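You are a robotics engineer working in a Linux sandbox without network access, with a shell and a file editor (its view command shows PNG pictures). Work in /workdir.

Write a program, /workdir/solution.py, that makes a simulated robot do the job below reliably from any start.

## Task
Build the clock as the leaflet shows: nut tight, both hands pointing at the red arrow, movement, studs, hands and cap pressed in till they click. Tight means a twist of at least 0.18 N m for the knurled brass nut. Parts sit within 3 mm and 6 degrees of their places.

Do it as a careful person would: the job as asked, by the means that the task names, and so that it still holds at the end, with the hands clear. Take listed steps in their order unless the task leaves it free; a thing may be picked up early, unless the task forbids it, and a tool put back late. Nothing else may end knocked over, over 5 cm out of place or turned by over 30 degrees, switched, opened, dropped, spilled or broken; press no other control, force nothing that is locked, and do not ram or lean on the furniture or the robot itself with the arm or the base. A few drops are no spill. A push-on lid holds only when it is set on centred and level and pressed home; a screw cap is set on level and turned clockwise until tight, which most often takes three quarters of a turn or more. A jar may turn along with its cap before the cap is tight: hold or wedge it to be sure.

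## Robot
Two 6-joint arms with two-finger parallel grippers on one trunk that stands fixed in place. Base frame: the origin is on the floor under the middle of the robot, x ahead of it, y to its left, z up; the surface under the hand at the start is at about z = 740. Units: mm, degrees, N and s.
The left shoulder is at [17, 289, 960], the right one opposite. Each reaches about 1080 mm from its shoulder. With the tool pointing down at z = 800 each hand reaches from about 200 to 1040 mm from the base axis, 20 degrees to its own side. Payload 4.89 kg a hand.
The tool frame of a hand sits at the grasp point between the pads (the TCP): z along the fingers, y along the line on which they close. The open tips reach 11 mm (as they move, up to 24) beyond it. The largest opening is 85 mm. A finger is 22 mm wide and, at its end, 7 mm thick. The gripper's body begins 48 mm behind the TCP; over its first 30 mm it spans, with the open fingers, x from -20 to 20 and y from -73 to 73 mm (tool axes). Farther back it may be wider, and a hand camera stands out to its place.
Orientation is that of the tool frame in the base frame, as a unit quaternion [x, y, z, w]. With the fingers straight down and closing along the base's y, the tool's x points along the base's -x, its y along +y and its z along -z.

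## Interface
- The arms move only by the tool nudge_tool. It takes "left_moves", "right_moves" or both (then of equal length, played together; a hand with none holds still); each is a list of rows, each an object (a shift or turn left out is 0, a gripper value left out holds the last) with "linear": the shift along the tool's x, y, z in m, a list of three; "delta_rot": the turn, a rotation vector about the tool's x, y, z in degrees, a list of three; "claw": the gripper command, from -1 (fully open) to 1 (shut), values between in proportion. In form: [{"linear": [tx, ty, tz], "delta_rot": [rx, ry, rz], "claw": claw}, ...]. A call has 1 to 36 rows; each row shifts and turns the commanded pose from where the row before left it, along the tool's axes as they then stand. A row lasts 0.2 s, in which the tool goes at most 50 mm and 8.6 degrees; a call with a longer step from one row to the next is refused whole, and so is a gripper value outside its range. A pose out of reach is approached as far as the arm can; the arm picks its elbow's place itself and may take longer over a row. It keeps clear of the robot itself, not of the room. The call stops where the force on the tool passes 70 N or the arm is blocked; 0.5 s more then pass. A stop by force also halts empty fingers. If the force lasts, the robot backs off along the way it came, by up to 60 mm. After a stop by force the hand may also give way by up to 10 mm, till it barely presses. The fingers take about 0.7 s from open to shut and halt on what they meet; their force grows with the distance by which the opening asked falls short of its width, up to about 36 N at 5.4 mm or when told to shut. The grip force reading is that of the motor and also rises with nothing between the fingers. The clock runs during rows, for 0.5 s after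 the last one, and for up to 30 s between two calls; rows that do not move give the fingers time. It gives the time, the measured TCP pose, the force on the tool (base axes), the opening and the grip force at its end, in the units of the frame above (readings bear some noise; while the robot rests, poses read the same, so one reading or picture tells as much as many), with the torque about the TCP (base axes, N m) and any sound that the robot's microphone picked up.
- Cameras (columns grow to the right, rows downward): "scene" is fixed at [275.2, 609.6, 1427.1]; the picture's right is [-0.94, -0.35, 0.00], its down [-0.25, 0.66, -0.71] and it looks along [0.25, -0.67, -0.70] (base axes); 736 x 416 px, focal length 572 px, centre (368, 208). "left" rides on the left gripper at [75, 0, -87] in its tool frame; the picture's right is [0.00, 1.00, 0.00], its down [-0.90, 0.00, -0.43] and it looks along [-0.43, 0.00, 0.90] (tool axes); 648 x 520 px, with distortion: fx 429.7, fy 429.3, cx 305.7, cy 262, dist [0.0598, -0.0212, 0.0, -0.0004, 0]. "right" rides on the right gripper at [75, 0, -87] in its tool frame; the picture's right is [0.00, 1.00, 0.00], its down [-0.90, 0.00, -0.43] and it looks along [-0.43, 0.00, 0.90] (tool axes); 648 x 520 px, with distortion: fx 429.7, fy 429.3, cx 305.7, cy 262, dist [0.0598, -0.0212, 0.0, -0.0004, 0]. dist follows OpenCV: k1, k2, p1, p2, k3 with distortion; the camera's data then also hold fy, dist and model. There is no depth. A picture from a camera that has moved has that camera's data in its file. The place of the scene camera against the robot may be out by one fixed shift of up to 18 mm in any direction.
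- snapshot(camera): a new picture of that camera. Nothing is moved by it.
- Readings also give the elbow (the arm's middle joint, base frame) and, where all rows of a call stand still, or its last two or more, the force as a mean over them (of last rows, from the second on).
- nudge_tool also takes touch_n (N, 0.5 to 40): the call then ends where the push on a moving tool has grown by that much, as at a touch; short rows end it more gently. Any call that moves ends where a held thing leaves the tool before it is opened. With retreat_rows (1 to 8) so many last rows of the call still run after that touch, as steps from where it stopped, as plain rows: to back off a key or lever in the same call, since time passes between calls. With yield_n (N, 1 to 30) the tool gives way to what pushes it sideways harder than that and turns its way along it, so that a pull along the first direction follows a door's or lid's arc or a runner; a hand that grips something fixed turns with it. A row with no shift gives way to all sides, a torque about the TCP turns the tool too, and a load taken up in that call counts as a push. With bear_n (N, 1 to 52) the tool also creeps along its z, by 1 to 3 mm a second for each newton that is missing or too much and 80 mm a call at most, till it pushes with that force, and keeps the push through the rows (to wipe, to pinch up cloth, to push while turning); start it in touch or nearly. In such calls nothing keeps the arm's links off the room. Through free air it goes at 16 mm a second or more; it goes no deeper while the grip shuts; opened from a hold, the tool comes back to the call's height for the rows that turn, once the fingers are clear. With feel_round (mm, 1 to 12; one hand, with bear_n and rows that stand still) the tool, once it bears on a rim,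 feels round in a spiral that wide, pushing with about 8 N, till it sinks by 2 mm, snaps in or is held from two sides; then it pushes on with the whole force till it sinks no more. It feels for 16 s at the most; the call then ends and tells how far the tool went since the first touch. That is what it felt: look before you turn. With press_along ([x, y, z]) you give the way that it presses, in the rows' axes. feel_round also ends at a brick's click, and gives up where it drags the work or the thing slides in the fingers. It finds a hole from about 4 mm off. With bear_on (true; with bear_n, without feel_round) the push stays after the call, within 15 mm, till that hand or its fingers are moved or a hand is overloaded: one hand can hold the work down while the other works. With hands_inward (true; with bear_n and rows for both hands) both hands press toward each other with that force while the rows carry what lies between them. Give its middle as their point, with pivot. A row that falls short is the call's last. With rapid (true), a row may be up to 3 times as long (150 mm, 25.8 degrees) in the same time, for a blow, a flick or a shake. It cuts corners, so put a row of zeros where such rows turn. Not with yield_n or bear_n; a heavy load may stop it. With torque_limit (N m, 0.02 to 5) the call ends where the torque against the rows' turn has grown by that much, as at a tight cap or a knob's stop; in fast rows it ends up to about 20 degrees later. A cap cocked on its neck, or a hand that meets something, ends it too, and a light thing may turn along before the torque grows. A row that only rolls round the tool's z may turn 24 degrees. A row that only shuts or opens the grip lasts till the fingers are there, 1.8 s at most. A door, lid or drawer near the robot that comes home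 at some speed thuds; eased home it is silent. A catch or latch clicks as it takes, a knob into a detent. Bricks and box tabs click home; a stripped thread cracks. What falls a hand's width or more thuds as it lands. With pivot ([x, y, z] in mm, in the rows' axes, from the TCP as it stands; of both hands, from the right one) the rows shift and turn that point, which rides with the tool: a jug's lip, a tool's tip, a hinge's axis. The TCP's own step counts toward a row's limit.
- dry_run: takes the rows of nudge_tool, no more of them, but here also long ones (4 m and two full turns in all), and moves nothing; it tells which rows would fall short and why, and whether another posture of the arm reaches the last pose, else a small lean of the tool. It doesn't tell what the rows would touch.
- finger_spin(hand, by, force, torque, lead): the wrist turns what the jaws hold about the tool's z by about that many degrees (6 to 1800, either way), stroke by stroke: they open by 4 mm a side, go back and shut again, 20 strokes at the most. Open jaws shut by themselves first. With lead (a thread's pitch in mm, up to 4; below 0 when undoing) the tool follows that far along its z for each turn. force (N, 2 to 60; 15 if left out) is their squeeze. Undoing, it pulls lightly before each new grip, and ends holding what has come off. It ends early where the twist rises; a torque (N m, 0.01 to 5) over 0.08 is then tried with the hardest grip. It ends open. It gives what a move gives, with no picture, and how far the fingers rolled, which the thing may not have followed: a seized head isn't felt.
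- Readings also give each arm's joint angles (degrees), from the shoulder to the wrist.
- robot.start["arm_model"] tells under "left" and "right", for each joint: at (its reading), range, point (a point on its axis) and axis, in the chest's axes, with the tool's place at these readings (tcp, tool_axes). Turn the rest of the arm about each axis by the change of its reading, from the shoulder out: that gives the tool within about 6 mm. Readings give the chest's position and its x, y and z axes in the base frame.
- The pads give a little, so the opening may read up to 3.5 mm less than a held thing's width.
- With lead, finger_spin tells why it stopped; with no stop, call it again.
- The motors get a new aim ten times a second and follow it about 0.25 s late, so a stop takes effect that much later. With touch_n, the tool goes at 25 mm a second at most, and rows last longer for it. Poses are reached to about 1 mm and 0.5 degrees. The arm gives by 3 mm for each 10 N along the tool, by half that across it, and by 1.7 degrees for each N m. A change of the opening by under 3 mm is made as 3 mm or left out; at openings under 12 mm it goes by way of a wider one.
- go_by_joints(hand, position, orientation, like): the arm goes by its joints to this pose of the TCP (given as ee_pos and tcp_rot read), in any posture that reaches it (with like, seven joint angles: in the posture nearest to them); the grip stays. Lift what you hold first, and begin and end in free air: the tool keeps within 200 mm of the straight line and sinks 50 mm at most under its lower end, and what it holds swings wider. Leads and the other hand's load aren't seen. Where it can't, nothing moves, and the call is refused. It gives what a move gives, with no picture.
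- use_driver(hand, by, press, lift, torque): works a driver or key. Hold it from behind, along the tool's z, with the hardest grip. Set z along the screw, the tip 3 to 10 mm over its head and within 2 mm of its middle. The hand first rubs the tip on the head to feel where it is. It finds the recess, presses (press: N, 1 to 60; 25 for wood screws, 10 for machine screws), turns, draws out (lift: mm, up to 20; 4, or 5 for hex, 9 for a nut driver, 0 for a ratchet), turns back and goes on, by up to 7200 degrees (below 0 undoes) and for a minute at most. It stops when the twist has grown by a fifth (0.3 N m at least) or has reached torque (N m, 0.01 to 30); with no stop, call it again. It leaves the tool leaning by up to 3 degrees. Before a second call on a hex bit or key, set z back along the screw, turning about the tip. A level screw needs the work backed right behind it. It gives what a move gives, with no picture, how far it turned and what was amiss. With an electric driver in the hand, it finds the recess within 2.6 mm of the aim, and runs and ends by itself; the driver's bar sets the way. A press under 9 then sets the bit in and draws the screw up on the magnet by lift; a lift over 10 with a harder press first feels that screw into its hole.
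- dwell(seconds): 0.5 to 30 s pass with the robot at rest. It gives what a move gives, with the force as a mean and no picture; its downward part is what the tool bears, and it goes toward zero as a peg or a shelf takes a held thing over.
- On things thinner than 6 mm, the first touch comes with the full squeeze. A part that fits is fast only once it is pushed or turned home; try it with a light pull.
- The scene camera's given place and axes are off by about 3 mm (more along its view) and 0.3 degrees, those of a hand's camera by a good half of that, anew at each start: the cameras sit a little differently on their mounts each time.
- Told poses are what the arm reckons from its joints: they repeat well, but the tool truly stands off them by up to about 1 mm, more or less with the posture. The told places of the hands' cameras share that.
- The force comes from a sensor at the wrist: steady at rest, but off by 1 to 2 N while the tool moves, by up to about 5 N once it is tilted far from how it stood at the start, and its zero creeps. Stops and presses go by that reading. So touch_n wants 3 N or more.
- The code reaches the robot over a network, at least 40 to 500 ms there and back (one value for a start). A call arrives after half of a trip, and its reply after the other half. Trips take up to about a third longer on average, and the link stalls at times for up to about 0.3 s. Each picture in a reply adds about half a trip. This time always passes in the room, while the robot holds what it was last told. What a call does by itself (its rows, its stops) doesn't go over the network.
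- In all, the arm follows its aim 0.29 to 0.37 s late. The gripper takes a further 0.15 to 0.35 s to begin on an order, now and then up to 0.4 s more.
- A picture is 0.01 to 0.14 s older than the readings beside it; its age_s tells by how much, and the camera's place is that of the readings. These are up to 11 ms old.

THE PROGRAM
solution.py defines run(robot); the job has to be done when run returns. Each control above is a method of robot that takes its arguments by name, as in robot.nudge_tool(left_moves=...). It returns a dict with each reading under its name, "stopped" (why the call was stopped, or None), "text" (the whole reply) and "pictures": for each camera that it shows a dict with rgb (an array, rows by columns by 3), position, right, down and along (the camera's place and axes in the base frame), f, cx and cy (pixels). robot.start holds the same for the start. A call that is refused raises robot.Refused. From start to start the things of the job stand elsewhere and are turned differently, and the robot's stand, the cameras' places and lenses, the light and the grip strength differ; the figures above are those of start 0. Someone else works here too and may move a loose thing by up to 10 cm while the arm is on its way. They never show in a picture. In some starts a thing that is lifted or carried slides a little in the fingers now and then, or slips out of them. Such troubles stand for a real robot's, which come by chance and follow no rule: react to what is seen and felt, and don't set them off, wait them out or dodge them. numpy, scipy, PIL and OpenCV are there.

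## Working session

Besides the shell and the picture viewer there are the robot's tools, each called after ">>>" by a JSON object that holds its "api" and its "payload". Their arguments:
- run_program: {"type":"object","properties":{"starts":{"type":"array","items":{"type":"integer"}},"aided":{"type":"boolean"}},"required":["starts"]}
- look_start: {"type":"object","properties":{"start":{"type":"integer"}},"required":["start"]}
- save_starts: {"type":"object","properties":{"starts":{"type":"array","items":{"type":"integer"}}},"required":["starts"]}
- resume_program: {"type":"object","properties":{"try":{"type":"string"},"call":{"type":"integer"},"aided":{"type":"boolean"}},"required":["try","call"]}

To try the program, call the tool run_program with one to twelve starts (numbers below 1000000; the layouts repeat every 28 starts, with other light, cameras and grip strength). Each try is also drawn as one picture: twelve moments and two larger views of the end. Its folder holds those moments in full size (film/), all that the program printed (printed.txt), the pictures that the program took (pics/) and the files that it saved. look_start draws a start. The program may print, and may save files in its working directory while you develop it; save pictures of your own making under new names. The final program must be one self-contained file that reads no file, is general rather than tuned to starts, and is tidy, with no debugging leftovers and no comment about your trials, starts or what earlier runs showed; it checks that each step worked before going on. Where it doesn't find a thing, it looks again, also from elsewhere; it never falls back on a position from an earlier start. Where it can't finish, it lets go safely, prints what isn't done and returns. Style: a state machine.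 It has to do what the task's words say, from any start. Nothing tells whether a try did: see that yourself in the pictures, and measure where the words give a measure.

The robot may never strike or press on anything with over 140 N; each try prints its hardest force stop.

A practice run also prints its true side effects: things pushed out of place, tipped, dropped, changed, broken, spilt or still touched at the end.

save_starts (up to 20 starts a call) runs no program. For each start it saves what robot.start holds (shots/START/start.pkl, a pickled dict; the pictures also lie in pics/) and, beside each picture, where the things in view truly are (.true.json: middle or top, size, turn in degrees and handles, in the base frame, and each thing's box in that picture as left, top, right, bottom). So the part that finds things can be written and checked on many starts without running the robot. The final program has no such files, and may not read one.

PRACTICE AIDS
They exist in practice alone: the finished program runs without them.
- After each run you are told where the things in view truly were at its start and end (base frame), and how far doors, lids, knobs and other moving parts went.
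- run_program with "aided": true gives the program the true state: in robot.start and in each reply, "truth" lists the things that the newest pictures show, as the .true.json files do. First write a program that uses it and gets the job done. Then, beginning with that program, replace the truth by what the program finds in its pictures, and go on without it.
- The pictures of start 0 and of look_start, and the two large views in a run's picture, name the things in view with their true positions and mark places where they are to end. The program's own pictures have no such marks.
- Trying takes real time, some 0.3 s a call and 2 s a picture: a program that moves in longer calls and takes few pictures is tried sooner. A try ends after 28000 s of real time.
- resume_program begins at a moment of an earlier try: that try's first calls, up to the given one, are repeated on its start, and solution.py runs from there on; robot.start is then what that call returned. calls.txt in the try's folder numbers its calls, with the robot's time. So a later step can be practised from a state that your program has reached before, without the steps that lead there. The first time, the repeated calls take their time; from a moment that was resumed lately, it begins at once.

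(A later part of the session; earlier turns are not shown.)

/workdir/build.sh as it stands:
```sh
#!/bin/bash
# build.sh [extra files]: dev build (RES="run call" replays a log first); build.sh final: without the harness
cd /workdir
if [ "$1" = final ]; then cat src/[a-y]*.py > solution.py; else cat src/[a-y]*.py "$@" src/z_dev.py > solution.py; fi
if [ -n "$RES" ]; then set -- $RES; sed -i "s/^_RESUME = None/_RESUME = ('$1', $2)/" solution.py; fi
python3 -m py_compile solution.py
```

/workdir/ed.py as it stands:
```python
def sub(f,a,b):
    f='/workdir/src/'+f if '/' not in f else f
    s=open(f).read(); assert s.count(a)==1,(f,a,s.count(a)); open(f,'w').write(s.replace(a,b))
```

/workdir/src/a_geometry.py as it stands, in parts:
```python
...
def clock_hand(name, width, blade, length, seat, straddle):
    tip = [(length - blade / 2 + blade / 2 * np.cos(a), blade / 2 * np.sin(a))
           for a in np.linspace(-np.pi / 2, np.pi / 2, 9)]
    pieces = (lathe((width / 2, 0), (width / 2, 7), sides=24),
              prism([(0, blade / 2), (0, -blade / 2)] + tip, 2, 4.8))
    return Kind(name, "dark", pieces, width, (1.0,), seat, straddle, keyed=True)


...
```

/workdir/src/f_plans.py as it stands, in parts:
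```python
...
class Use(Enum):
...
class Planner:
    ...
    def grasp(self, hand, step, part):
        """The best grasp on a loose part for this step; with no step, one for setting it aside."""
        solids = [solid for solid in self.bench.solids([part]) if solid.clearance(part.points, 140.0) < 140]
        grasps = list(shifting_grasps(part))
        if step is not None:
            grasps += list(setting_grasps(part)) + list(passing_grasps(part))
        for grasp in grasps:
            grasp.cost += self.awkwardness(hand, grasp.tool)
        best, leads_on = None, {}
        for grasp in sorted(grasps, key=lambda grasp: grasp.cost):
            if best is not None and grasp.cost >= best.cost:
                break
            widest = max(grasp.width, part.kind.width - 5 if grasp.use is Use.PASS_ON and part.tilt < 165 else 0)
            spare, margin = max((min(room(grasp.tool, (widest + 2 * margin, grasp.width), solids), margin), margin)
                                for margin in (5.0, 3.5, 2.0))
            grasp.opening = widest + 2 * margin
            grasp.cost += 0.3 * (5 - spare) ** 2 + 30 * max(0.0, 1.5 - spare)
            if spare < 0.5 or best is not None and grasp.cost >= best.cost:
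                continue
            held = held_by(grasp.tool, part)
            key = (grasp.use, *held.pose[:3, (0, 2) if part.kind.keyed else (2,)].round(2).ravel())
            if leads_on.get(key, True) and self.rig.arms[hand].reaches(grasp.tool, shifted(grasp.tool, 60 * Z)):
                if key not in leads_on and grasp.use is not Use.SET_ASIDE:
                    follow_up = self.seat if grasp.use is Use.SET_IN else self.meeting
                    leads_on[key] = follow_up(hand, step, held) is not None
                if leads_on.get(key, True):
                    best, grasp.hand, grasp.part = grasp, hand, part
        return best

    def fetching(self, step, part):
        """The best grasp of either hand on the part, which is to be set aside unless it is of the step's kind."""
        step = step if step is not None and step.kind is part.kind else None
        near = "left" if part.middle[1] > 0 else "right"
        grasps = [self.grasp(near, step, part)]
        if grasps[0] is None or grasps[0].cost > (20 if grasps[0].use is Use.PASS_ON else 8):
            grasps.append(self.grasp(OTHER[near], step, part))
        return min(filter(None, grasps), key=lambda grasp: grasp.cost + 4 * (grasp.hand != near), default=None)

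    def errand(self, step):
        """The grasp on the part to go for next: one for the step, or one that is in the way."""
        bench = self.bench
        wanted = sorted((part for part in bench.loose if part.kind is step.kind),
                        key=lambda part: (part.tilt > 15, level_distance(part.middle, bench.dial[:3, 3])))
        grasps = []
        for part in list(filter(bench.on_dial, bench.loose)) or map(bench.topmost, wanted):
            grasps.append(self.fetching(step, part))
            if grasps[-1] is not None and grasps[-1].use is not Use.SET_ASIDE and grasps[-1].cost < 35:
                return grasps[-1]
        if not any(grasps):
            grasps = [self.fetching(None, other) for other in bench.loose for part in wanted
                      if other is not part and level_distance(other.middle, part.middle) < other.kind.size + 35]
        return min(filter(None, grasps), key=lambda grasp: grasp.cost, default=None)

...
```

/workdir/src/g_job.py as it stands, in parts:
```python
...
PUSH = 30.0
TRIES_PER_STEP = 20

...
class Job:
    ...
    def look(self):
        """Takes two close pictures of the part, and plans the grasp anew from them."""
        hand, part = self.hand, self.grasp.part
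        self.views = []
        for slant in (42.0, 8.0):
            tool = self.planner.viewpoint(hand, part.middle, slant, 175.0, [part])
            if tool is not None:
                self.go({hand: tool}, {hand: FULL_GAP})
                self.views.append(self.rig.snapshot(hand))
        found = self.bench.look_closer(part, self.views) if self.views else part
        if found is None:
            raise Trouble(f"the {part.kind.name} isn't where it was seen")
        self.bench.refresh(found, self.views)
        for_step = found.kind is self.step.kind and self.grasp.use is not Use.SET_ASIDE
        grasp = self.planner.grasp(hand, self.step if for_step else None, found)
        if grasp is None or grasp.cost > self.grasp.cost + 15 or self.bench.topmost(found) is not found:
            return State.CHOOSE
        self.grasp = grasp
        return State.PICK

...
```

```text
022_start0 t 12.5 cov(690,269,5 t0 m0.09 d1) mov(723,138,18 t90 m0.25 d1) tea(583,138,20 t0 m0.08 d1) tea(488,-285,10 t0 m0.09 d0) tea(583,-177,20 t0 m0.13 d1) tea(454,75,10 t0 m0.21 d1) ora(473,233,8 t92 m0.04 d1) ora(557,289,8 t92 m0.06 d2) ora(624,187,8 t92 m0.06 d2) ora(541,-219,20 t0 m0.07 d1) ora(498,138,8 t92 m0.07 d2) ora(583,-219,20 t0 m0.08 d1) ora(436,-141,10 t180 m0.12 d0) ora(615,-258,8 t92 m0.13 d2) cap(678,-348,6 t0 m0.10) nut(403,-306,4 t0 m0.02) hou(683,-193,19 t0 m0.14) min(701,-235,19 t0 m0.16) was(709,-290,19 t0 m0.06 d1)
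   movement left PASS_ON c15 o46 lean0 movement [706. 138. 758.] t90 0.1s [True, True]
   cover left SET_IN c0 o67 lean0 cover [690. 269. 745.] t0 0.1s [True, True]
   washer right SET_IN c0 o34 lean0 washer [ 709. -290.  759.] t0 0.1s [True, True]
   nut right SET_IN c0 o38 lean0 nut [ 403. -306.  744.] t0 0.1s [True, True]
   teal stud at 12 o'clock right SET_IN c0 o31 lean0 teal stud [ 583. -177.  764.] t0 0.1s [True, True]
   teal stud at 3 o'clock left SET_IN c0 o31 lean0 teal stud [583. 138. 764.] t0 0.1s [True, True]
   teal stud at 6 o'clock left SET_IN c0 o31 lean0 teal stud [454.  75. 754.] t0 0.1s [True, True]
   teal stud at 9 o'clock right SET_IN c0 o31 lean0 teal stud [ 488. -285.  754.] t0 0.1s [True, True]
   orange stud at 1 o'clock right SET_IN c0 o26 lean0 orange stud [ 583. -219.  764.] t0 0.1s [True, True]
   orange stud at 2 o'clock right SET_IN c0 o26 lean0 orange stud [ 541. -219.  764.] t0 0.1s [True, True]
   orange stud at 4 o'clock left PASS_ON c19 o18 lean2 orange stud [623. 189. 748.] t92 0.1s [True, True]
   orange stud at 5 o'clock left PASS_ON c17 o18 lean2 orange stud [499. 141. 748.] t92 0.0s [True, True]
   orange stud at 7 o'clock right PASS_ON c15 o16 lean0 orange stud [ 436. -141.  746.] t180 0.3s [True, True]
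   orange stud at 8 o'clock left PASS_ON c16 o21 lean2 orange stud [473. 230. 748.] t92 0.3s [True, True]
   orange stud at 10 o'clock left PASS_ON c17 o21 lean2 orange stud [555. 290. 748.] t92 0.2s [True, True]
   orange stud at 11 o'clock right SET_ASIDE c50 o27 lean0 orange stud [ 614. -255.  748.] t92 0.2s [True, True]
   orange stud at 11 o'clock right PASS_ON c15 o21 lean2 orange stud [ 460. -280.  748.] t92 0.0s [True, True]
   hour hand right SET_IN c3 o27 lean10 hour hand [ 664. -195.  759.] t0 0.1s [True, True]
   minute hand right SET_IN c0 o24 lean0 minute hand [ 672. -239.  759.] t0 0.0s [True, True]
   cap right SET_IN c1 o26 lean0 cap [ 678. -348.  746.] t0 0.1s [True, True]
022_start27 t 9.5 cov(839,243,4 t0 m0.08 d1) mov(857,94,17 t90 m0.25 d3) tea(741,-227,20 t0 m0.07 d0) tea(569,-334,10 t0 m0.10 d1) tea(686,168,20 t0 m0.11 d0) tea(621,-47,10 t0 m0.16 d2) ora(699,-348,10 t180 m0.05 d1) ora(739,-270,20 t0 m0.08 d1) ora(728,172,20 t0 m0.09 d0) ora(645,-248,8 t92 m0.10 d1) ora(723,213,20 t0 m0.10 d1) ora(651,235,7 t92 m0.15 d2) ora(599,-211,7 t92 m0.15 d1) ora(645,-2,8 t92 m0.17 d1) cap(740,-417,6 t0 m0.07) nut(593,-399,4 t0 m0.05) hou(836,-221,20 t0 m0.19) min(849,-266,19 t0 m0.18) was(849,-322,19 t0 m0.09 d2)
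   movement left SET_ASIDE c42 o46 lean0 movement [875.  94. 757.] t90 0.4s [True, True]
   movement left PASS_ON c15 o46 lean0 movement [540. 140. 758.] t90 0.1s [True, True]
   cover left SET_IN c0 o67 lean0 cover [839. 243. 744.] t0 0.1s [True, True]
   washer right SET_IN c0 o34 lean0 washer [ 849. -322.  759.] t0 0.0s [True, True]
   nut right SET_IN c0 o38 lean0 nut [ 593. -399.  744.] t0 0.1s [True, True]
   teal stud at 12 o'clock right SET_IN c0 o31 lean0 teal stud [ 741. -227.  764.] t0 0.1s [True, True]
   teal stud at 3 o'clock right SET_IN c0 o31 lean0 teal stud [621. -47. 754.] t0 0.1s [True, True]
   teal stud at 6 o'clock left SET_IN c6 o31 lean20 teal stud [686. 168. 764.] t0 1.7s [True, True]
   teal stud at 9 o'clock right SET_IN c0 o31 lean0 teal stud [ 569. -334.  754.] t0 0.1s [True, True]
   orange stud at 1 o'clock right SET_IN c0 o26 lean0 orange stud [ 739. -270.  764.] t0 0.1s [True, True]
   orange stud at 2 o'clock left SET_IN c0 o26 lean0 orange stud [728. 172. 764.] t0 0.1s [True, True]
   orange stud at 4 o'clock left SET_IN c0 o26 lean0 orange stud [723. 213. 764.] t0 0.1s [True, True]
   orange stud at 5 o'clock left PASS_ON c17 o21 lean2 orange stud [645.   1. 748.] t92 0.1s [True, True]
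   orange stud at 7 o'clock right PASS_ON c15 o21 lean2 orange stud [ 648. -248.  748.] t92 1.9s [True, True]
   orange stud at 8 o'clock right PASS_ON c16 o21 lean2 orange stud [ 599. -207.  747.] t92 1.9s [True, True]
   orange stud at 10 o'clock right PASS_ON c16 o16 lean0 orange stud [ 699. -348.  746.] t180 0.7s [True, True]
   orange stud at 11 o'clock left SET_ASIDE c48 o30 lean0 orange stud [652. 239. 747.] t92 0.1s [True, True]
   orange stud at 11 o'clock left PASS_ON c15 o21 lean2 orange stud [540. 140. 748.] t92 0.0s [True, True]
   hour hand right SET_IN c0 o27 lean0 hour hand [ 817. -221.  760.] t0 0.0s [True, True]
   minute hand right SET_IN c0 o24 lean0 minute hand [ 820. -266.  759.] t0 0.0s [True, True]
   cap right SET_IN c0 o26 lean0 cap [ 740. -417.  746.] t0 0.1s [True, True]
```

```bash
cd /workdir; python3 - <<'E'
from ed import sub
sub('g_job.py','''        for_step = found.kind is self.step.kind and self.grasp.use is not Use.SET_ASIDE
        grasp = self.planner.grasp(hand, self.step if for_step else None, found)
''','''        grasp = self.planner.grasp(hand, self.step, found)
''')
sub('f_plans.py','''        """The best grasp on a loose part for this step; with no step, one for setting it aside."""''',
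'''        """The best grasp on a loose part for this step; on a part of another kind, one for setting it aside."""''')
sub('f_plans.py','''        if step is not None:
            grasps += list''','''        if step.kind is part.kind:
            grasps += list''')
sub('f_plans.py','''        """The best grasp of either hand on the part, which is to be set aside unless it is of the step's kind."""
        step = step if step is not None and step.kind is part.kind else None
''','''        """The best grasp of either hand on the part."""
''')
sub('f_plans.py','self.fetching(None, other)','self.fetching(step, other)')
sub('a_geometry.py','width, (1.0,), seat','width, (1.5,), seat')
E
sed -i 's/^TRIES_PER_STEP = 20/TRIES_PER_STEP = 20/' src/g_job.py; cat > exp/few.py <<'E'
TRIES_PER_STEP = 7
E
./build.sh exp/trace.py exp/few.py
```

```text
(no output)
```

>>> {"api": "run_program", "payload": {"starts": [0,1,2,7], "aided": true}}

```text
start 0: the program ran to its end; ended at 1080 s after 465 calls; force stops 0; side effects: none; picture: runs/023_start0/film.png
truly, at the start (base frame, mm): marbled clock dial middle [656.0, -22.0, 748.0], turned 179.0 degrees; yellow centre cover middle [690.0, 269.0, 745.0], turned 112.0 degrees; steel washer middle [709.0, -291.0, 758.0], turned -80.0 degrees; small orange stud middle [473.0, 234.0, 748.0], turned -94.0 degrees; large teal stud middle [454.0, 76.0, 750.0], turned -92.0 degrees; small orange stud middle [496.0, 138.0, 748.0], turned 57.0 degrees; small orange stud middle [558.0, 288.0, 748.0], turned 142.0 degrees; small orange stud middle [625.0, 186.0, 748.0], turned 29.0 degrees; large teal stud middle [583.0, 138.0, 760.0], turned -90.0 degrees; small orange stud middle [436.0, -141.0, 750.0],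 turned 143.0 degrees; small orange stud middle [541.0, -220.0, 760.0], turned -90.0 degrees; large teal stud middle [488.0, -285.0, 750.0], turned 53.0 degrees; large teal stud middle [583.0, -178.0, 760.0], turned -90.0 degrees; small orange stud middle [583.0, -220.0, 760.0], turned -90.0 degrees; small orange stud middle [616.0, -259.0, 748.0], turned -166.0 degrees; clock movement middle [723.0, 139.0, 758.0], turned -15.0 degrees
truly, at the end (base frame, mm): marbled clock dial middle [654.0, -22.0, 748.0], turned 179.0 degrees; yellow centre cover middle [653.0, -21.0, 762.0], turned 78.0 degrees; large teal stud middle [655.0, 55.0, 758.0], turned -93.0 degrees; small orange stud middle [616.0, 45.0, 758.0], turned 127.0 degrees; large teal stud middle [731.0, -23.0, 758.0], turned 67.0 degrees; large teal stud middle [653.0, -99.0, 758.0], turned -90.0 degrees; small orange stud middle [616.0, -259.0, 748.0], turned -166.0 degrees; knurled brass nut middle [654.0, -22.0, 774.0], turned 121.0 degrees; short hour hand middle [683.0, -192.0, 759.0], turned -80.0 degrees; long minute hand middle [701.0, -234.0, 759.0], turned -80.0 degrees; long white wall middle [620.0, 425.0, 774.0], turned -90.0 degrees; wall holder middle [596.0, 425.0, 750.0], turned -90.0 degrees; notched blue wall middle [668.0, 425.0, 774.0], turned -90.0 degrees; stud holder middle [562.0, -220.0, 749.0], turned -90.0 degrees; stud holder middle [562.0, 180.0, 749.0], turned -90.0 degrees; parts rest middle [700.0, -239.0, 751.0], turned -80.0 degrees
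real time 1492 s, cpu 68 s

start 1: the program ran to its end; ended at 283 s after 161 calls; force stops 0; side effects: none; picture: runs/023_start1/film.png
truly, at the start (base frame, mm): marbled clock dial middle [572.0, 23.0, 748.0], turned -90.0 degrees; yellow centre cover middle [402.0, 67.0, 745.0], turned -56.0 degrees; steel washer middle [675.0, -215.0, 758.0], turned -90.0 degrees; small orange stud middle [488.0, 303.0, 748.0], turned -54.0 degrees; large teal stud middle [401.0, 192.0, 750.0], turned 75.0 degrees; small orange stud middle [362.0, 120.0, 748.0], turned -8.0 degrees; small orange stud middle [619.0, 260.0, 748.0], turned 116.0 degrees; small orange stud middle [583.0, 230.0, 760.0], turned -90.0 degrees; large teal stud middle [679.0, 161.0, 750.0], turned 72.0 degrees; small orange stud middle [474.0, -132.0, 748.0], turned 144.0 degrees; small orange stud middle [542.0, -167.0, 760.0], turned -81.0 degrees; large teal stud middle [481.0, -302.0, 750.0], turned 8.0 degrees; large teal stud middle [576.0, -118.0, 760.0], turned -81.0 degrees; small orange stud middle [583.0, -160.0, 760.0], turned -81.0 degrees; small orange stud middle [590.0, -201.0, 760.0], turned -81.0 degrees; clock movement middle [773.0, 185.0, 766.0], turned -69.0 degrees
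truly, at the end (base frame, mm): marbled clock dial middle [572.0, 23.0, 748.0], turned -90.0 degrees; yellow centre cover middle [572.0, 22.0, 762.0], turned -56.0 degrees; steel washer middle [551.0, -49.0, 757.0], turned -124.0 degrees; small orange stud middle [488.0, 303.0, 748.0], turned -54.0 degrees; large teal stud middle [401.0, 192.0, 750.0], turned 75.0 degrees; small orange stud middle [362.0, 120.0, 748.0], turned -8.0 degrees; small orange stud middle [619.0, 260.0, 748.0], turned 116.0 degrees; small orange stud middle [583.0, 230.0, 760.0], turned -90.0 degrees; large teal stud middle [679.0, 161.0, 750.0], turned 72.0 degrees; small orange stud middle [474.0, -132.0, 748.0], turned 144.0 degrees; small orange stud middle [542.0, -167.0, 760.0], turned -81.0 degrees; large teal stud middle [481.0, -302.0, 750.0], turned 8.0 degrees; large teal stud middle [576.0, -118.0, 760.0], turned -81.0 degrees; small orange stud middle [583.0, -160.0, 760.0], turned -81.0 degrees; small orange stud middle [590.0, -201.0, 760.0], turned -81.0 degrees; clock movement middle [572.0, 23.0, 773.0], turned -90.0 degrees
real time 415 s, cpu 56 s

start 2: the program ran to its end; ended at 1276 s after 582 calls; force stops 0; side effects: none; picture: runs/023_start2/film.png
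truly, at the start (base frame, mm): marbled clock dial middle [702.0, -34.0, 748.0], turned -85.0 degrees; yellow centre cover middle [442.0, 274.0, 745.0], turned 109.0 degrees; steel washer middle [714.0, -294.0, 758.0], turned -90.0 degrees; small orange stud middle [480.0, 251.0, 748.0], turned -79.0 degrees; large teal stud middle [481.0, 118.0, 760.0], turned -106.0 degrees; small orange stud middle [449.0, 48.0, 748.0], turned -108.0 degrees; small orange stud middle [634.0, 196.0, 748.0], turned 150.0 degrees; small orange stud middle [521.0, 106.0, 760.0], turned -106.0 degrees; large teal stud middle [619.0, 145.0, 750.0], turned -51.0 degrees; small orange stud middle [495.0, -177.0, 748.0], turned -65.0 degrees; small orange stud middle [541.0, -220.0, 760.0], turned -90.0 degrees; large teal stud middle [579.0, -319.0, 750.0], turned -148.0 degrees; large teal stud middle [583.0, -178.0, 760.0], turned -90.0 degrees; small orange stud middle [618.0, -245.0, 748.0], turned 91.0 degrees; small orange stud middle [583.0, -262.0, 760.0], turned -90.0 degrees; clock movement middle [760.0, 190.0, 758.0], turned 66.0 degrees
truly, at the end (base frame, mm): marbled clock dial middle [699.0, -36.0, 748.0], turned -85.0 degrees; small orange stud middle [762.0, 9.0, 758.0], turned 77.0 degrees; large teal stud middle [706.0, -112.0, 758.0], turned -63.0 degrees; small orange stud middle [667.0, -106.0, 758.0], turned -84.0 degrees; stud holder middle [562.0, -220.0, 749.0], turned -90.0 degrees; stud holder middle [501.0, 112.0, 749.0], turned -106.0 degrees; parts rest middle [714.0, -242.0, 751.0], turned -90.0 degrees
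real time 1808 s, cpu 83 s

start 7: the program ran to its end; ended at 1014 s after 452 calls; force stops 0; side effects: none; picture: runs/023_start7/film.png
truly, at the start (base frame, mm): marbled clock dial middle [695.0, -23.0, 748.0], turned 19.0 degrees; yellow centre cover middle [778.0, 255.0, 745.0], turned -178.0 degrees; steel washer middle [784.0, -287.0, 758.0], turned -90.0 degrees; small orange stud middle [645.0, 276.0, 748.0], turned 19.0 degrees; large teal stud middle [548.0, 133.0, 750.0], turned 2.0 degrees; small orange stud middle [596.0, 147.0, 748.0], turned -52.0 degrees; small orange stud middle [676.0, 240.0, 760.0], turned -92.0 degrees; small orange stud middle [675.0, 198.0, 760.0], turned -92.0 degrees; large teal stud middle [674.0, 156.0, 760.0], turned -92.0 degrees; small orange stud middle [588.0, -174.0, 748.0], turned 111.0 degrees; small orange stud middle [607.0, -231.0, 748.0], turned 57.0 degrees; large teal stud middle [566.0, -321.0, 750.0], turned 27.0 degrees; large teal stud middle [683.0, -178.0, 760.0], turned -90.0 degrees; small orange stud middle [683.0, -220.0, 760.0], turned -90.0 degrees; small orange stud middle [659.0, -341.0, 750.0], turned -142.0 degrees; clock movement middle [764.0, 149.0, 766.0], turned -67.0 degrees
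truly, at the end (base frame, mm): marbled clock dial middle [689.0, -24.0, 748.0], turned 18.0 degrees; yellow centre cover middle [689.0, -24.0, 762.0], turned 155.0 degrees; small orange stud middle [673.0, -99.0, 758.0], turned 98.0 degrees; large teal stud middle [665.0, 50.0, 758.0], turned 3.0 degrees; small orange stud middle [596.0, 147.0, 748.0], turned -52.0 degrees; small orange stud middle [764.0, -39.0, 758.0], turned -120.0 degrees; small orange stud middle [740.0, 34.0, 758.0], turned -105.0 degrees; large teal stud middle [616.0, -48.0, 758.0], turned -105.0 degrees; small orange stud middle [746.0, -75.0, 758.0], turned -77.0 degrees; small orange stud middle [607.0, -231.0, 748.0], turned 57.0 degrees; large teal stud middle [762.0, 1.0, 758.0], turned 31.0 degrees; large teal stud middle [713.0, -97.0, 758.0], turned -87.0 degrees; small orange stud middle [704.0, 52.0, 758.0], turned -85.0 degrees; small orange stud middle [540.0, -261.0, 750.0], turned -142.0 degrees; knurled brass nut middle [689.0, -24.0, 774.0], turned 76.0 degrees; short hour hand middle [775.0, -185.0, 759.0], turned -90.0 degrees
real time 1373 s, cpu 67 s
```

```bash
cd /workdir; cut -c1-210 runs/023_start2/notes.txt | head -150
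```

```text
[0] SURVEY movement t0
[11] CALIBRATE movement t12
[23]    take_stock dial [701.4 -34.1 739.9] b4.9 racks 2 rest True n=19 cov(442,273,5 t0 m0.10) mov(757,171,18 t90 m0.18) tea(578,-320,14 t0 m0.07) tea(582,-178,24 t0 m0.08) tea(618,145,14 t0 m0.10) tea(480,118
[23]    errand G(left PASS_ON c16 open46 lean0 move([755.9 163.  757.6] t90 b83 m0.18))
[23] LOOK movement t31
[27]    look_closer move([756.7 163.8 757.5] t90 b83 m0.18) err[-2.3 -1.3 -0.5] y66 t90
[27]     G(left PASS_ON c17 open46 lean0 move([756.7 163.8 757.5] t90 b83 m0.18))
[27] PICK movement t51
[29]    adjust [-0.1  0.1  0.1] m0.12
[31]    touch 0.3 
[32]    grip left 36.0 40N
[33] HAND_OVER movement t65
[36]    fit_held moved [ 0.1  0.1 -0.3] turn 1.8 m0.39 err[-0.   6.1 -5.4] y91 t45
[37]    touch -0.1 
[38]    grip right 9.7 39N
[41] SET_IN movement t82
[43]    locate_dial True [701.5 -33.8 740.3] b4.8
[43]    fit_held moved [-1.1  0.  -0.1] turn 0.1 m0.17 err[-0.9 -0.3 -0.6] y-87 t0
[45]    touch 9.4 stop
[46]    bear_down [-0.8, -0.7, -7.4] | snap | it sank and bears again, or is held from two sides z789.2
[48] CHECK movement t100
[49]    locate_dial True [701.7 -33.9 740.4] b4.8
[49]    fit_seat movement m0.24 d0.5 turn -0.6
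[49]    errand G(left SET_IN c0 open67 lean0 cove([441.9 273.1 740. ] t0 b0 m0.10))
[49] LOOK cover t100
[53]    look_closer cove([442.  273.4 740.1] t0 b0 m0.10) err[ 0.  -0.6  0.1] y109 t0
[53]     G(left SET_IN c0 open67 lean0 cove([442.  273.4 740.1] t0 b0 m0.10))
[53] PICK cover t110
[55]    adjust [-0.  0.  0.] m0.09
[57]    touch 0.2 
[58]    grip left 56.8 39N
[59] SET_IN cover t120
[61]    locate_dial True [701.7 -34.2 740.2] b4.8
[61]    fit_held moved [-0.1  0.  -0.2] turn 0.0 m0.16 err[ 0.6 -0.8 -0.1] y99 t0
[63]    touch 2.8 stop
[65] CHECK cover t132
[66]    locate_dial True [701.6 -34.4 739.9] b4.8
[66]    fit_seat cover m0.08 d0.5 turn 0.0
[66]    errand G(right SET_IN c0 open34 lean0 wash([ 713.  -294.4  757.2] t0 b0 m0.03))
[66] LOOK washer t132
[70]    look_closer wash([ 713.4 -293.9  757.6] t0 b0 m0.09) err[-0.6  0.1  1.1] y-90 t0
[70]     G(right SET_IN c0 open34 lean0 wash([ 713.4 -293.9  757.6] t0 b0 m0.09))
[70] PICK washer t140
[72]    adjust [-0.   0.   0.1] m0.04
[74]    touch -0.4 
[75]    grip right 23.9 40N
[76] SET_IN washer t150
[78]    locate_dial True [701.4 -33.9 740. ] b4.8
[78]    fit_held moved [0. 0. 0.] turn 0.0 m0.00 err[ 0.2  0.3 -0.5] y-85 t4
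[80]    touch 6.7 stop
[81]    bear_down [-0.2, -1.0, 0.0] z791.0
[83] CHECK washer t179
[84]    locate_dial True [701.5 -33.7 740. ] b4.8
[84]    fit_seat washer m0.09 d0.7 turn 0.0
[84]    errand G(right SET_IN c0 open38 lean0 nut([ 624.9 -432.9  740. ] t0 b0 m0.05))
[84] LOOK nut t179
[89]    look_closer nut([ 625.8 -432.3  739.6] t0 b0 m0.05)
[89]     G(right SET_IN c0 open38 lean0 nut([ 625.8 -432.3  739.6] t0 b0 m0.05))
[89] PICK nut t188
[91]    adjust [ 0.1  0.1 -0. ] m0.12
[93]    touch -0.5 
[94]    grip right 28.0 40N
[95] SET_IN nut t198
[97]    locate_dial True [701.1 -33.8 740.4] b4.8
[97]    fit_held moved [-1.7  0.1  1.7] turn 0.0 m0.13
[99]    touch 0.6 stop
[101] TIGHTEN nut t211
[103]    locate_dial True [700.6 -34.  740.1] b4.8
[105]    touch 13.0 stop
[105]    feel_top 8.99
[109]    grip right 28.0 40N
[109]    take_nut left 9.0 ahead 326 z 805.3
[113]    grip right 28.0 40N
[113]    take_nut left 7.6 ahead 326 z 803.6
[117]    grip right 28.0 40N
[117]    take_nut left 6.3 ahead 326 z 802.3
[121]    grip right 28.0 40N
[121]    take_nut left 5.1 ahead 326 z 800.9
[125]    grip right 28.0 40N
[125]    take_nut left 3.7 ahead 326 z 799.7
[129]    grip right 27.6 40N
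[129]    take_nut left 2.2 ahead 326 z 797.4
[133]    grip right 27.6 40N
[133]    take_nut left 1.0 ahead 326 z 796.7
[137]    grip right 27.6 40N
[137]    take_nut left 0.0 ahead 326 z 796.5
[138]    twist_nut 0.31
[140] PRESS nut t313
[142]    locate_dial True [700.7 -33.7 740. ] b4.7
[144]    touch 4.0 stop
[144]    feel_top 0.00
[145]    errand G(right SET_IN c0 open31 lean0 teal([ 582.4 -177.9  758. ] t0 b0 m0.08))
[145] LOOK teal stud at 12 o'clock t323
[149]    look_closer teal([ 582.8 -177.7  758. ] t0 b0 m0.09) err[-0.2  0.3  0. ] y-90 t0
[149]     G(right SET_IN c0 open31 lean0 teal([ 582.8 -177.7  758. ] t0 b0 m0.09))
[149] PICK teal stud at 12 o'clock t329
[151]    adjust [0.  0.1 0.1] m0.15
[153]    touch 0.4 
[154]    grip right 20.4 40N
[155] SET_IN teal stud at 12 o'clock t340
[157]    locate_dial True [700.5 -33.5 739.9] b4.8
[157]    fit_held moved [-0.6  0.4  0.4] turn 0.0 m0.15 err[ 0.4  0.5 -1.3] y-85 t3
[159]    touch 3.9 stop
[160]    bear_down [-0.5, 0.1, 0.1] z783.9
[162] CHECK teal stud at 12 o'clock t369
[163]    locate_dial True [700.7 -33.8 740. ] b4.8
[163]    fit_seat teal stud at 12 o'clock m0.10 d1.0 turn 0.0
[163] PRESS teal stud at 12 o'clock t369
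[165]    locate_dial True [700.6 -33.4 740.1] b4.8
[167]    touch 5.1 stop
[167]    feel_top 1.13
[168]    bear_down snap z792.1
[169]    errand G(left SET_IN c0 open31 lean0 teal([618.  144.7 748.2] t0 b0 m0.10))
[169] LOOK teal stud at 3 o'clock t378
[173]    look_closer teal([618.6 144.5 747.4] t0 b0 m0.05) err[-0.4 -0.5 -0.6] y-51 t0
[173]     G(left SET_IN c0 open31 lean0 teal([618.6 144.5 747.4] t0 b0 m0.05))
[173] PICK teal stud at 3 o'clock t386
[175]    adjust [ 0.1  0.  -0. ] m0.07
[177]    touch 0.5 
[178]    grip left 20.4 39N
[179] SET_IN teal stud at 3 o'clock t396
[181]    locate_dial True [701.1 -34.4 739.8] b4.8
[181]    fit_held moved [-0.6 -0.1  0.8] turn 0.0 m0.06 err[ 0.3 -0.5 -1. ] y-62 t2
[183]    touch 3.2 stop
[184]    bear_down [-0.4, 0.3, 0.2] z783.7
[186] CHECK teal stud at 3 o'clock t425
[187]    locate_dial True [700.8 -34.3 739.9] b4.8
[187]    fit_seat teal stud at 3 o'clock m0.04 d0.6 turn 0.0
[187] PRESS teal stud at 3 o'clock t425
[189] teal stud at 3 o'clock: a hand didn't get to its place
[189] RECOVER teal stud at 3 o'clock t431
[189] SURVEY teal stud at 3 o'clock t431
[200]    take_stock dial [700.1 -34.5 740. ] b4.8 racks 2 rest True n=14 tea(578,-323,6 t180 m0.05) tea(480,118,24 t0 m0.08) tea(707,-110,22 t0 m0.10) ora(520,106,24 t0 m0.04) ora(540,-220,24 t0 m0.04) ora(480,
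[200] PRESS teal stud at 3 o'clock t444
[202]    locate_dial True [700.6 -34.  740.1] b4.6
[204]    touch 5.2 stop
[204]    feel_top 1.22
[205]    bear_down snap z791.9
[206]    errand G(left SET_IN c0 open31 lean0 teal([480.1 117.7 758. ] t0 b0 m0.08))
[206] LOOK teal stud at 6 o'clock t461
[210]    look_closer teal([480.6 117.9 758. ] t0 b0 m0.07) err[-0.4 -0.1  0. ] y-106 t0
[210]     G(left SET_IN c0 open31 lean0 teal([480.6 117.9 758. ] t0 b0 m0.07))
[210] PICK teal stud at 6 o'clock t466
[212]    adjust [ 0.  -0.1  0.1] m0.09
[214]    touch -0.2 
[215]    grip left 20.4 40N
[216] SET_IN teal stud at 6 o'clock t476
[218]    locate_dial True [700.9 -34.5 739.9] b4.8
[218]    fit_held moved [-1.2 -0.3  0.4] turn 0.0 m0.08 err[ 0.3 -1.3 -0.8] y-117 t1
[220]    touch 7.5 stop
```

View /workdir/runs/023_start2/film.png

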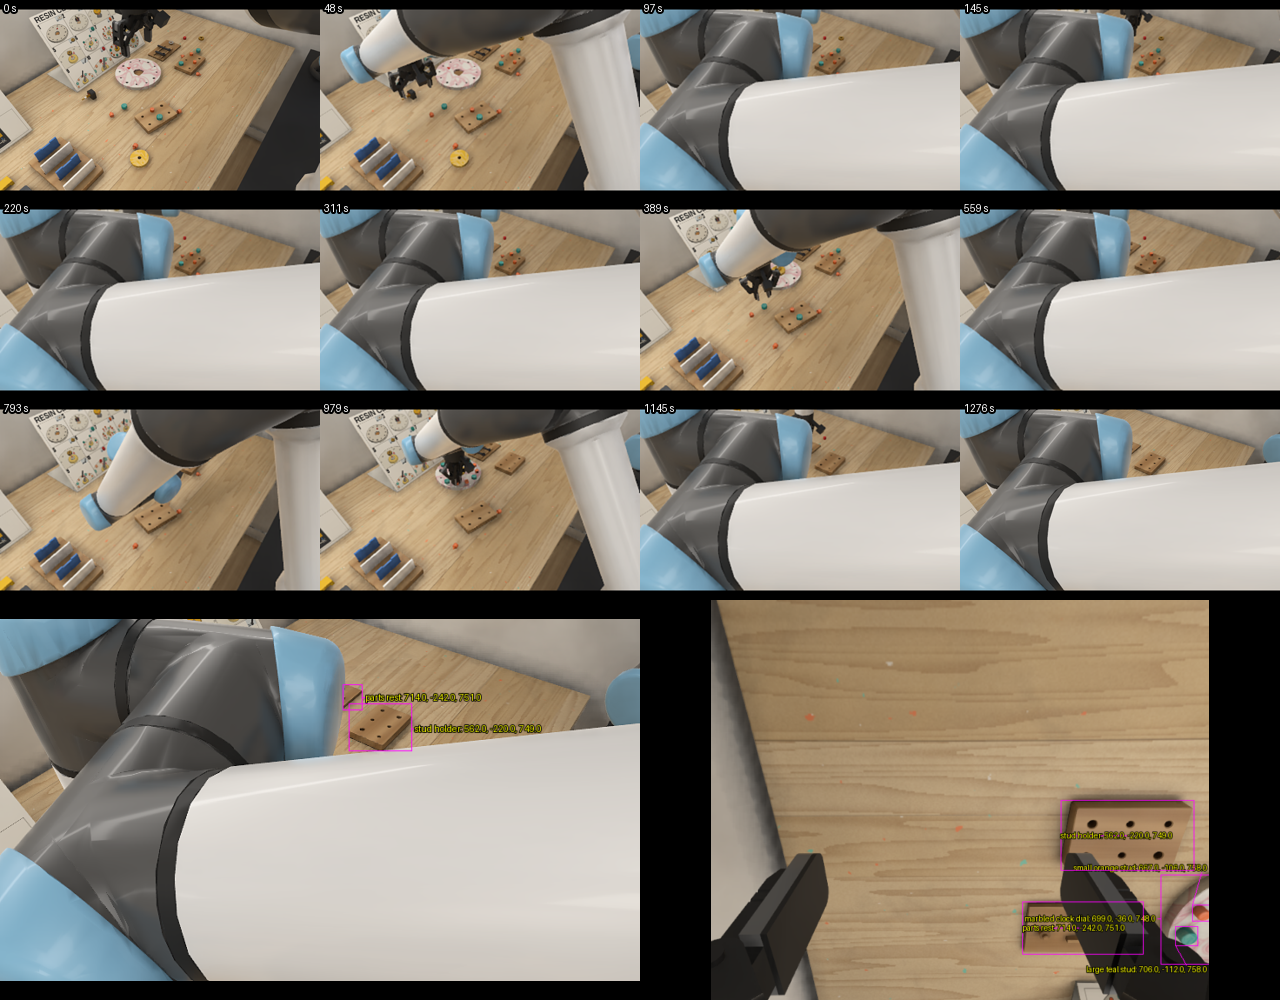

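```bash
cd /workdir; cat > nt.sh <<'E'
#!/bin/bash
# nt.sh run: condensed notes
grep -v "errand\|locate_dial True\| adjust\|LOOK\|     G(\|CHECK\|take_nut" runs/$1/notes.txt | sed 's/it sank and bears again, or is held from two sides/sank/; s/ stud at//; s/ o.clock//; s/  */ /g' | cut -c1-${2:-130}
E
chmod +x nt.sh; ./nt.sh 023_start2 | sed -n '75,400p' | grep -v "PICK\|grip " | paste -sd'|' | sed 's/|\[[0-9]*\] look_closer/\nlook/g; s/|\[[0-9]*\] */|/g' | cut -c1-700
```

```text
[183] touch 3.2 stop|bear_down [-0.4, 0.3, 0.2] z783.7|fit_seat teal 3 m0.04 d0.6 turn 0.0|PRESS teal 3 t425|teal 3: a hand didn't get to its place|RECOVER teal 3 t431|SURVEY teal 3 t431|take_stock dial [700.1 -34.5 740. ] b4.8 racks 2 rest True n=14 tea(578,-323,6 t180 m0.05) tea(480,118,24 t0 m0.08) tea(707,|PRESS teal 3 t444|touch 5.2 stop|feel_top 1.22|bear_down snap z791.9
look teal([480.6 117.9 758. ] t0 b0 m0.07) err[-0.4 -0.1 0. ] y-106 t0|touch -0.2 |SET_IN teal 6 t476|fit_held moved [-1.2 -0.3 0.4] turn 0.0 m0.08 err[ 0.3 -1.3 -0.8] y-117 t1|touch 7.5 stop|bear_down [0.0, -0.7, 0.1] z783.0|fit_seat teal 6 m0.06 d1.1 turn 0.0|PRESS teal 6 t505|teal 6: a hand didn't get to its place|RECOVER teal 6 t510|SURVEY teal 6 t510|take_stock dial [700.1 -34.3 740.2] b4.8 racks 2 rest True n=13 tea(579,-319,14 t0 m0.08) tea(624,-41,22 t0 m0.15) ora(540,-|PRESS teal 6 t523|touch 5.0 stop|feel_top 0.98|bear_down snap z792.0
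look teal([ 578.9 -318.9 747.9] t0 b0 m0.07) err[-0.1 0.1 -0.1] y-148 t0|touch -0.1 |SET_IN teal 9 t555|fit_held moved [-0.6 0. 0.8] turn 0.0 m0.16 err[ 1.2 0.3 -1.3] y-144 t0|touch 7.3 stop|bear_down [-0.5, 0.1, 0.0] z783.3|fit_seat teal 9 m0.18 d0.8 turn 0.0|PRESS teal 9 t584|touch 5.1 stop|feel_top 1.15|bear_down snap z791.5
look oran([520.9 106.1 757.9] t0 b0 m0.05) err[-0.1 0.1 -0.1] y-106 t0|touch -0.1 |SET_IN orange 1 t612|fit_held moved [-0.4 -0. 0.3] turn 0.0 m0.03 err[ 0.5 -0.7 -0.8] y-131 t2|touch 3.4 stop|bear_down [0.0, -0.5, 0.0] z783.2|fit_seat orange 1 m0.04 d0.9 turn 0.0|PRESS orange 1 t640|touch 5.1 stop|feel_top 1.13|bear_down snap z791.9
look oran([ 540.6 -219.8 758. ] t0 b0 m0.04) err[-0.4 0.2 -0. ] y-90 t0|touch 0.6 |SET_IN orange 2 t672|fit_held moved [-0.6 0.1 0.2] turn 0.0 m0.04 err[ 0.1 0.5 -0.5] y-85 t2|touch 3.4 stop|bear_down [-0.3, -0.3, 0.0] z783.5|fit_seat orange 2 m0.04 d0.6 turn 0.0|PRESS orange 2 t701|touch 5.4 stop|feel_top 1.38|bear_down snap z791.5
look oran([ 582.5 -261.9 758. ] t0 b0 m0.09) err[-0.5 0.1 0. ] y-90 t0|touch -0.5 |SET_IN orange 4 t727|fit_held moved [-0.9 0.3 0.2] turn 0.0 m0.08 err[ 0.2 0. -0.7] y-85 t2|touch 3.6 stop|bear_down [-0.3, -0.4, 0.1] z782.8|fit_seat orange 4 m0.03 d0.5 turn 0.0|PRESS orange 4 t755|touch 5.1 stop|feel_top 1.15|bear_down snap z791.8
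look oran([ 619.4 -245.7 747.7] t92 b168 m0.06) err[-1. 0.4 -0.5] y91 t92|touch -0.1 |HAND_OVER orange 5 t784|fit_held moved [0.8 0.1 0.3] turn 0.0 m0.05 err[-0.1 1.3 1.5] y-83 t45|touch 0.0 |SET_IN orange 5 t798|fit_held moved [-0.6 -0.2 0.3] turn 0.0 m0.12 err[ 0.2 -0.4 -0.3] y-110 t0|touch 3.6 stop|bear_down [0.0, -0.6, 0.0] z783.6|fit_seat orange 5 m0.04 d1.0 turn 0.0|PRESS orange 5 t828|orange 5: a hand didn't get to its place|RECOVER orange 5 t834|SURVEY orange 5 t834|take_stock dial [700.1 -34.2 740.1] b5.0 racks 2 rest True n=8 ora(498,-176,8 t92 m0.05) ora(480,246,8 t92 m0.06) ora(630,19|PRESS orange 5 t846|touch 5.1 stop|feel_top 1.09|bear_down snap z791.8
look oran([635.5 194.9 747.6] t92 b150 m0.03) err[-1.3 1.6 -0.6] y150 t92|touch -0.5 |HAND_OVER orange 7 t881|fit_held moved [ 0.7 -0.1 0.4] turn 0.0 m0.06 err[ 0.3 -0.5 1.3] y91 t45|touch -0.0 |SET_IN orange 7 t900|fit_held moved [-0.4 0.2 0.4] turn 0.0 m0.19 err[ 0.8 0.6 -1.7] y125 t1|touch 7.6 stop|bear_down [0.0, -0.7, 0.1] z782.9|fit_seat orange 7 m0.05 d0.6 turn 0.0|PRESS orange 7 t929|touch 5.2 stop|feel_top 1.16|bear_down snap z791.7
look oran([ 492.7 -176.8 747.5] t92 b11 m0.02) err[ 0. 1.3 -0.7] y-65 t92|touch 0.1 |HAND_OVER orange 8 t956|fit_held moved [-0.3 -0.1 -0. ] turn 0.0 m0.04 err[0.2 1.4 0.8] y-82 t45|touch -0.1 |SET_IN orange 8 t971|fit_held moved [ 0.2 -0.2 0.8] turn 0.0 m0.06 err[ 0.2 -0.3 -0. ] y-94 t0|touch 4.0 stop|bear_down [-0.1, -0.4, 0.1] z784.0|fit_seat orange 8 m0.04 d0.7 turn 0.0|PRESS orange 8 t1000|touch 5.0 stop|feel_top 1.00|bear_down snap z791.4
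look oran([479.5 252.5 747.4] t92 b-80 m0.03) err[ 0.5 -0.9 -0.8] y-79 t92|touch 0.5 |HAND_OVER orange 10 t1028|fit_held moved [ 0.7 -0.1 -0.5] turn 0.0 m0.06 err[ 0.2 -1.5 1.4] y92 t45|touch -0.3 |SET_IN orange 10 t1041|fit_held moved [-0.7 0.3 0.3] turn 0.0 m0.08 err[ 0.4 0.7 -1.1] y97 t0|touch 3.1 stop|bear_down [-1.3, -1.4, -1.0] | snap | sank z782.1|fit_seat orange 10 m0.08 d0.1 turn 0.0
look oran([449.7 49.4 747.4] t92 b-108 m0.04) err[-1.1 -1.1 -0.8] y-108 t92|touch -0.8 |SET_ASIDE orange 11 t1079|touch 3.2 stop
look oran([433.9 3.2 747.4] t92 b-43 m0.02) err[ 1.8 -1.7 -0.8] y-111 t92|touch 0.1 |HAND_OVER orange 11 t1103|fit_held moved [ 0.9 -0.1 -0.3] turn 0.0 m0.05 err[-0.1 -1.6 1.8] y106 t45|touch -1.2 |SET_IN orange 11 t1117|fit_held moved [-0.1 0. 0.5] turn 0.0 m0.03 err[ 0.1 -0.1 -0.6] y77 t0|touch 8.3 stop|bear_down [-0.1, -0.3, -5.8] | snap | sank z781.7|fit_seat orange 11 m0.06 d0.1 turn 0.0
look hour([ 685.2 -192.1 755.7] t0 b0 m0.13)|touch -0.3 |SET_IN hour hand t1150|fit_held moved [-0.8 0. -0.1] turn 0.1 m0.47|touch 3.9 stop|fit_held moved [-0.3 0.1 0.1] turn 0.5 m0.16|bear_down [-0.3, 0.0, 0.0] z804.6|fit_seat hour hand m0.21 d1.3 turn 0.2|PRESS hour hand t1180|touch 5.3 stop|feel_top 1.30|bear_down snap z810.1
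look minu([ 685.3 -237. 755.7] t0 b0 m0.15)|touch -0.1 |SET_IN minute hand t1209|fit_held moved [-0.7 0.1 -0.4] turn 0.0 m0.45|touch 13.2 stop|fit_held moved [0. 0. 0.] turn 0.0 m0.00|bear_down [-1.7, -2.2, -1.1] | snap | sank z811.3|fit_seat minute hand m0.32 d0.3 turn 0.1
look cap([ 692.2 -383.1 739.7] t0 b0 m0.05)|touch 0.0 |SET_IN cap t1245|fit_held moved [-0.8 -0. 0.6] turn 0.0 m0.14|touch 5.1 stop|bear_down [0.6, 0.1, -1.1] | snap | sank z819.4|fit_seat cap m0.10 d0.2 turn 0.0|INSPECT None t1263|fit_seat teal 12 m0.24 d0.5 turn 0.0|fit_seat teal 3 m0.10 d0.3 turn 0.0|fit_seat teal 6 m0.14 d0.2 turn 0.0|fit_seat teal 9 m0.16 d0.5 turn 0.0|fit_seat orange 1 m0.09 d0.4 turn 0.0|fit_seat orange 2 m0.08 d0.3 turn 0.0|fit_seat orange 4 m0.07 d0.1 turn 0.0|fit_seat orange 5 m0.07 d0.0 turn 0.0|fit_seat orange 7 m0.07 d0.1 turn 0.0|fit_seat orange 8 m0.08 d0.2 turn 0.0|fit_seat orange 10 m0.10 d0.1 turn 0.0|fit_seat orange 11 m0.11 d0.0 turn 0.0|fit_seat cap m0.0
```

```bash
cd /workdir; for s in 0 1 7; do echo == $s; grep -v "^\[[0-9]*\]    \|^\[[0-9]*\] [A-Z_]* " runs/023_start$s/notes.txt | cut -c1-200; done; ./nt.sh 023_start1 200 | sed -n '20,60p'
```

```text
== 0
[381] orange stud at 7 o'clock: the right hand can't reach [497.  21. 921.]
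[407] orange stud at 7 o'clock: the right hand can't reach [496.  20. 921.]
[433] orange stud at 7 o'clock: the right hand can't reach [497.  20. 921.]
[459] orange stud at 7 o'clock: the right hand can't reach [496.  20. 920.]
[459] Not done: orange stud at 7 o'clock, orange stud at 8 o'clock, orange stud at 10 o'clock, orange stud at 11 o'clock, hour hand, minute hand, cap
== 1
[48] movement: it doesn't go into its seat
[110] washer: the washer isn't where it was seen
[138] washer: it slipped out of the fingers
[149] washer: none is in sight that can be grasped
[160] washer: none is in sight that can be grasped
[160] Not done: washer, nut, teal stud at 12 o'clock, teal stud at 3 o'clock, teal stud at 6 o'clock, teal stud at 9 o'clock, orange stud at 1 o'clock, orange stud at 2 o'clock, orange stud at 4 o'clo
== 7
[379] orange stud at 8 o'clock: the right hand can't reach [496.  20. 921.]
[409] orange stud at 8 o'clock: the right hand can't reach [497.  20. 920.]
[435] orange stud at 8 o'clock: the right hand can't reach [496.  20. 920.]
[451] Not done: orange stud at 8 o'clock, orange stud at 10 o'clock, orange stud at 11 o'clock, hour hand, minute hand, cap
[64] take_stock dial [572.3 22.7 740. ] b0.2 racks 2 rest True n=19 cov(401,67,6 t0 m0.14) mov(400,-59,8 t0 m0.04) tea(400,192,6 t180 m0.01) tea(679,160,14 t0 m0.05) tea(481,-302,14 t0 m0.07) tea(577,
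[68] look_closer move([399.8 -58.6 739.9] t0 b-1 m0.08) err[0.8 0.4 0. ] y-90 t0
[68] PICK movement t108
[72] touch 0.6 
[73] grip right 9.1 44N
[74] SET_IN movement t118
[76] fit_held moved [-0.9 -0.1 -0.1] turn 0.1 m0.16 err[ 0.8 1. -0.1] y-89 t0
[78] touch 4.2 stop
[79] bear_down [-0.5, 0.1, 0.0] z791.9
[82] fit_seat movement m0.28 d0.1 turn -0.3
[82] PRESS movement t145
[87] touch 5.7 stop
[87] feel_top 1.73
[88] bear_down snap z787.3
[93] look_closer cove([401. 66.3 740.5] t0 b0 m0.05) err[-1. -0.7 0.5] y-56 t0
[93] PICK cover t163
[97] touch 0.1 
[98] grip left 56.8 43N
[99] SET_IN cover t172
[101] fit_held moved [-0.6 -0.7 0.3] turn 0.0 m0.16 err[ 0.3 -1.1 0.1] y-56 t0
[103] touch 3.0 stop
[106] fit_seat cover m0.11 d0.9 turn 0.0
[110] look_closer None
[110] washer: the washer isn't where it was seen
[110] RECOVER washer t189
[110] SURVEY washer t189
[121] take_stock dial [572.5 22.5 740.4] b0.2 racks 2 rest True n=17 tea(400,189,6 t180 m0.04) tea(481,-302,14 t0 m0.05) tea(679,160,14 t0 m0.09) tea(577,-118,24 t0 m0.16) ora(542,-166,24 t0 m0.01) or
[125] look_closer wash([ 675.9 -214.8 757.6] t0 b0 m0.08) err[0.9 0.2 1.1] y-90 t0
[125] PICK washer t210
[129] touch -0.5 
[130] grip right 24.0 43N
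[131] SET_IN washer t219
[133] fit_held moved [0. 0. 0.] turn 0.0 m0.00 err[ 0.6 -0.2 -1.4] y-75 t15
[135] touch 37.5 stop
[136] bear_down [-0.3, -0.3, -0.3] z821.6
[138] washer: it slipped out of the fingers
[138] RECOVER washer t245
[138] SURVEY washer t245
[149] take_stock dial [572.6 22.6 740.3] b0.2 racks 2 rest True n=16 tea(400,191,6 t180 m0.02) tea(481,-302,14 t0 m0.06) tea(679,160,14 t0 m0.06) tea(577,-118,24 t0 m0.10) ora(542,-166,24 t0 m0.02) or
[149] washer: none is in sight that can be grasped
[149] RECOVER washer t257
```

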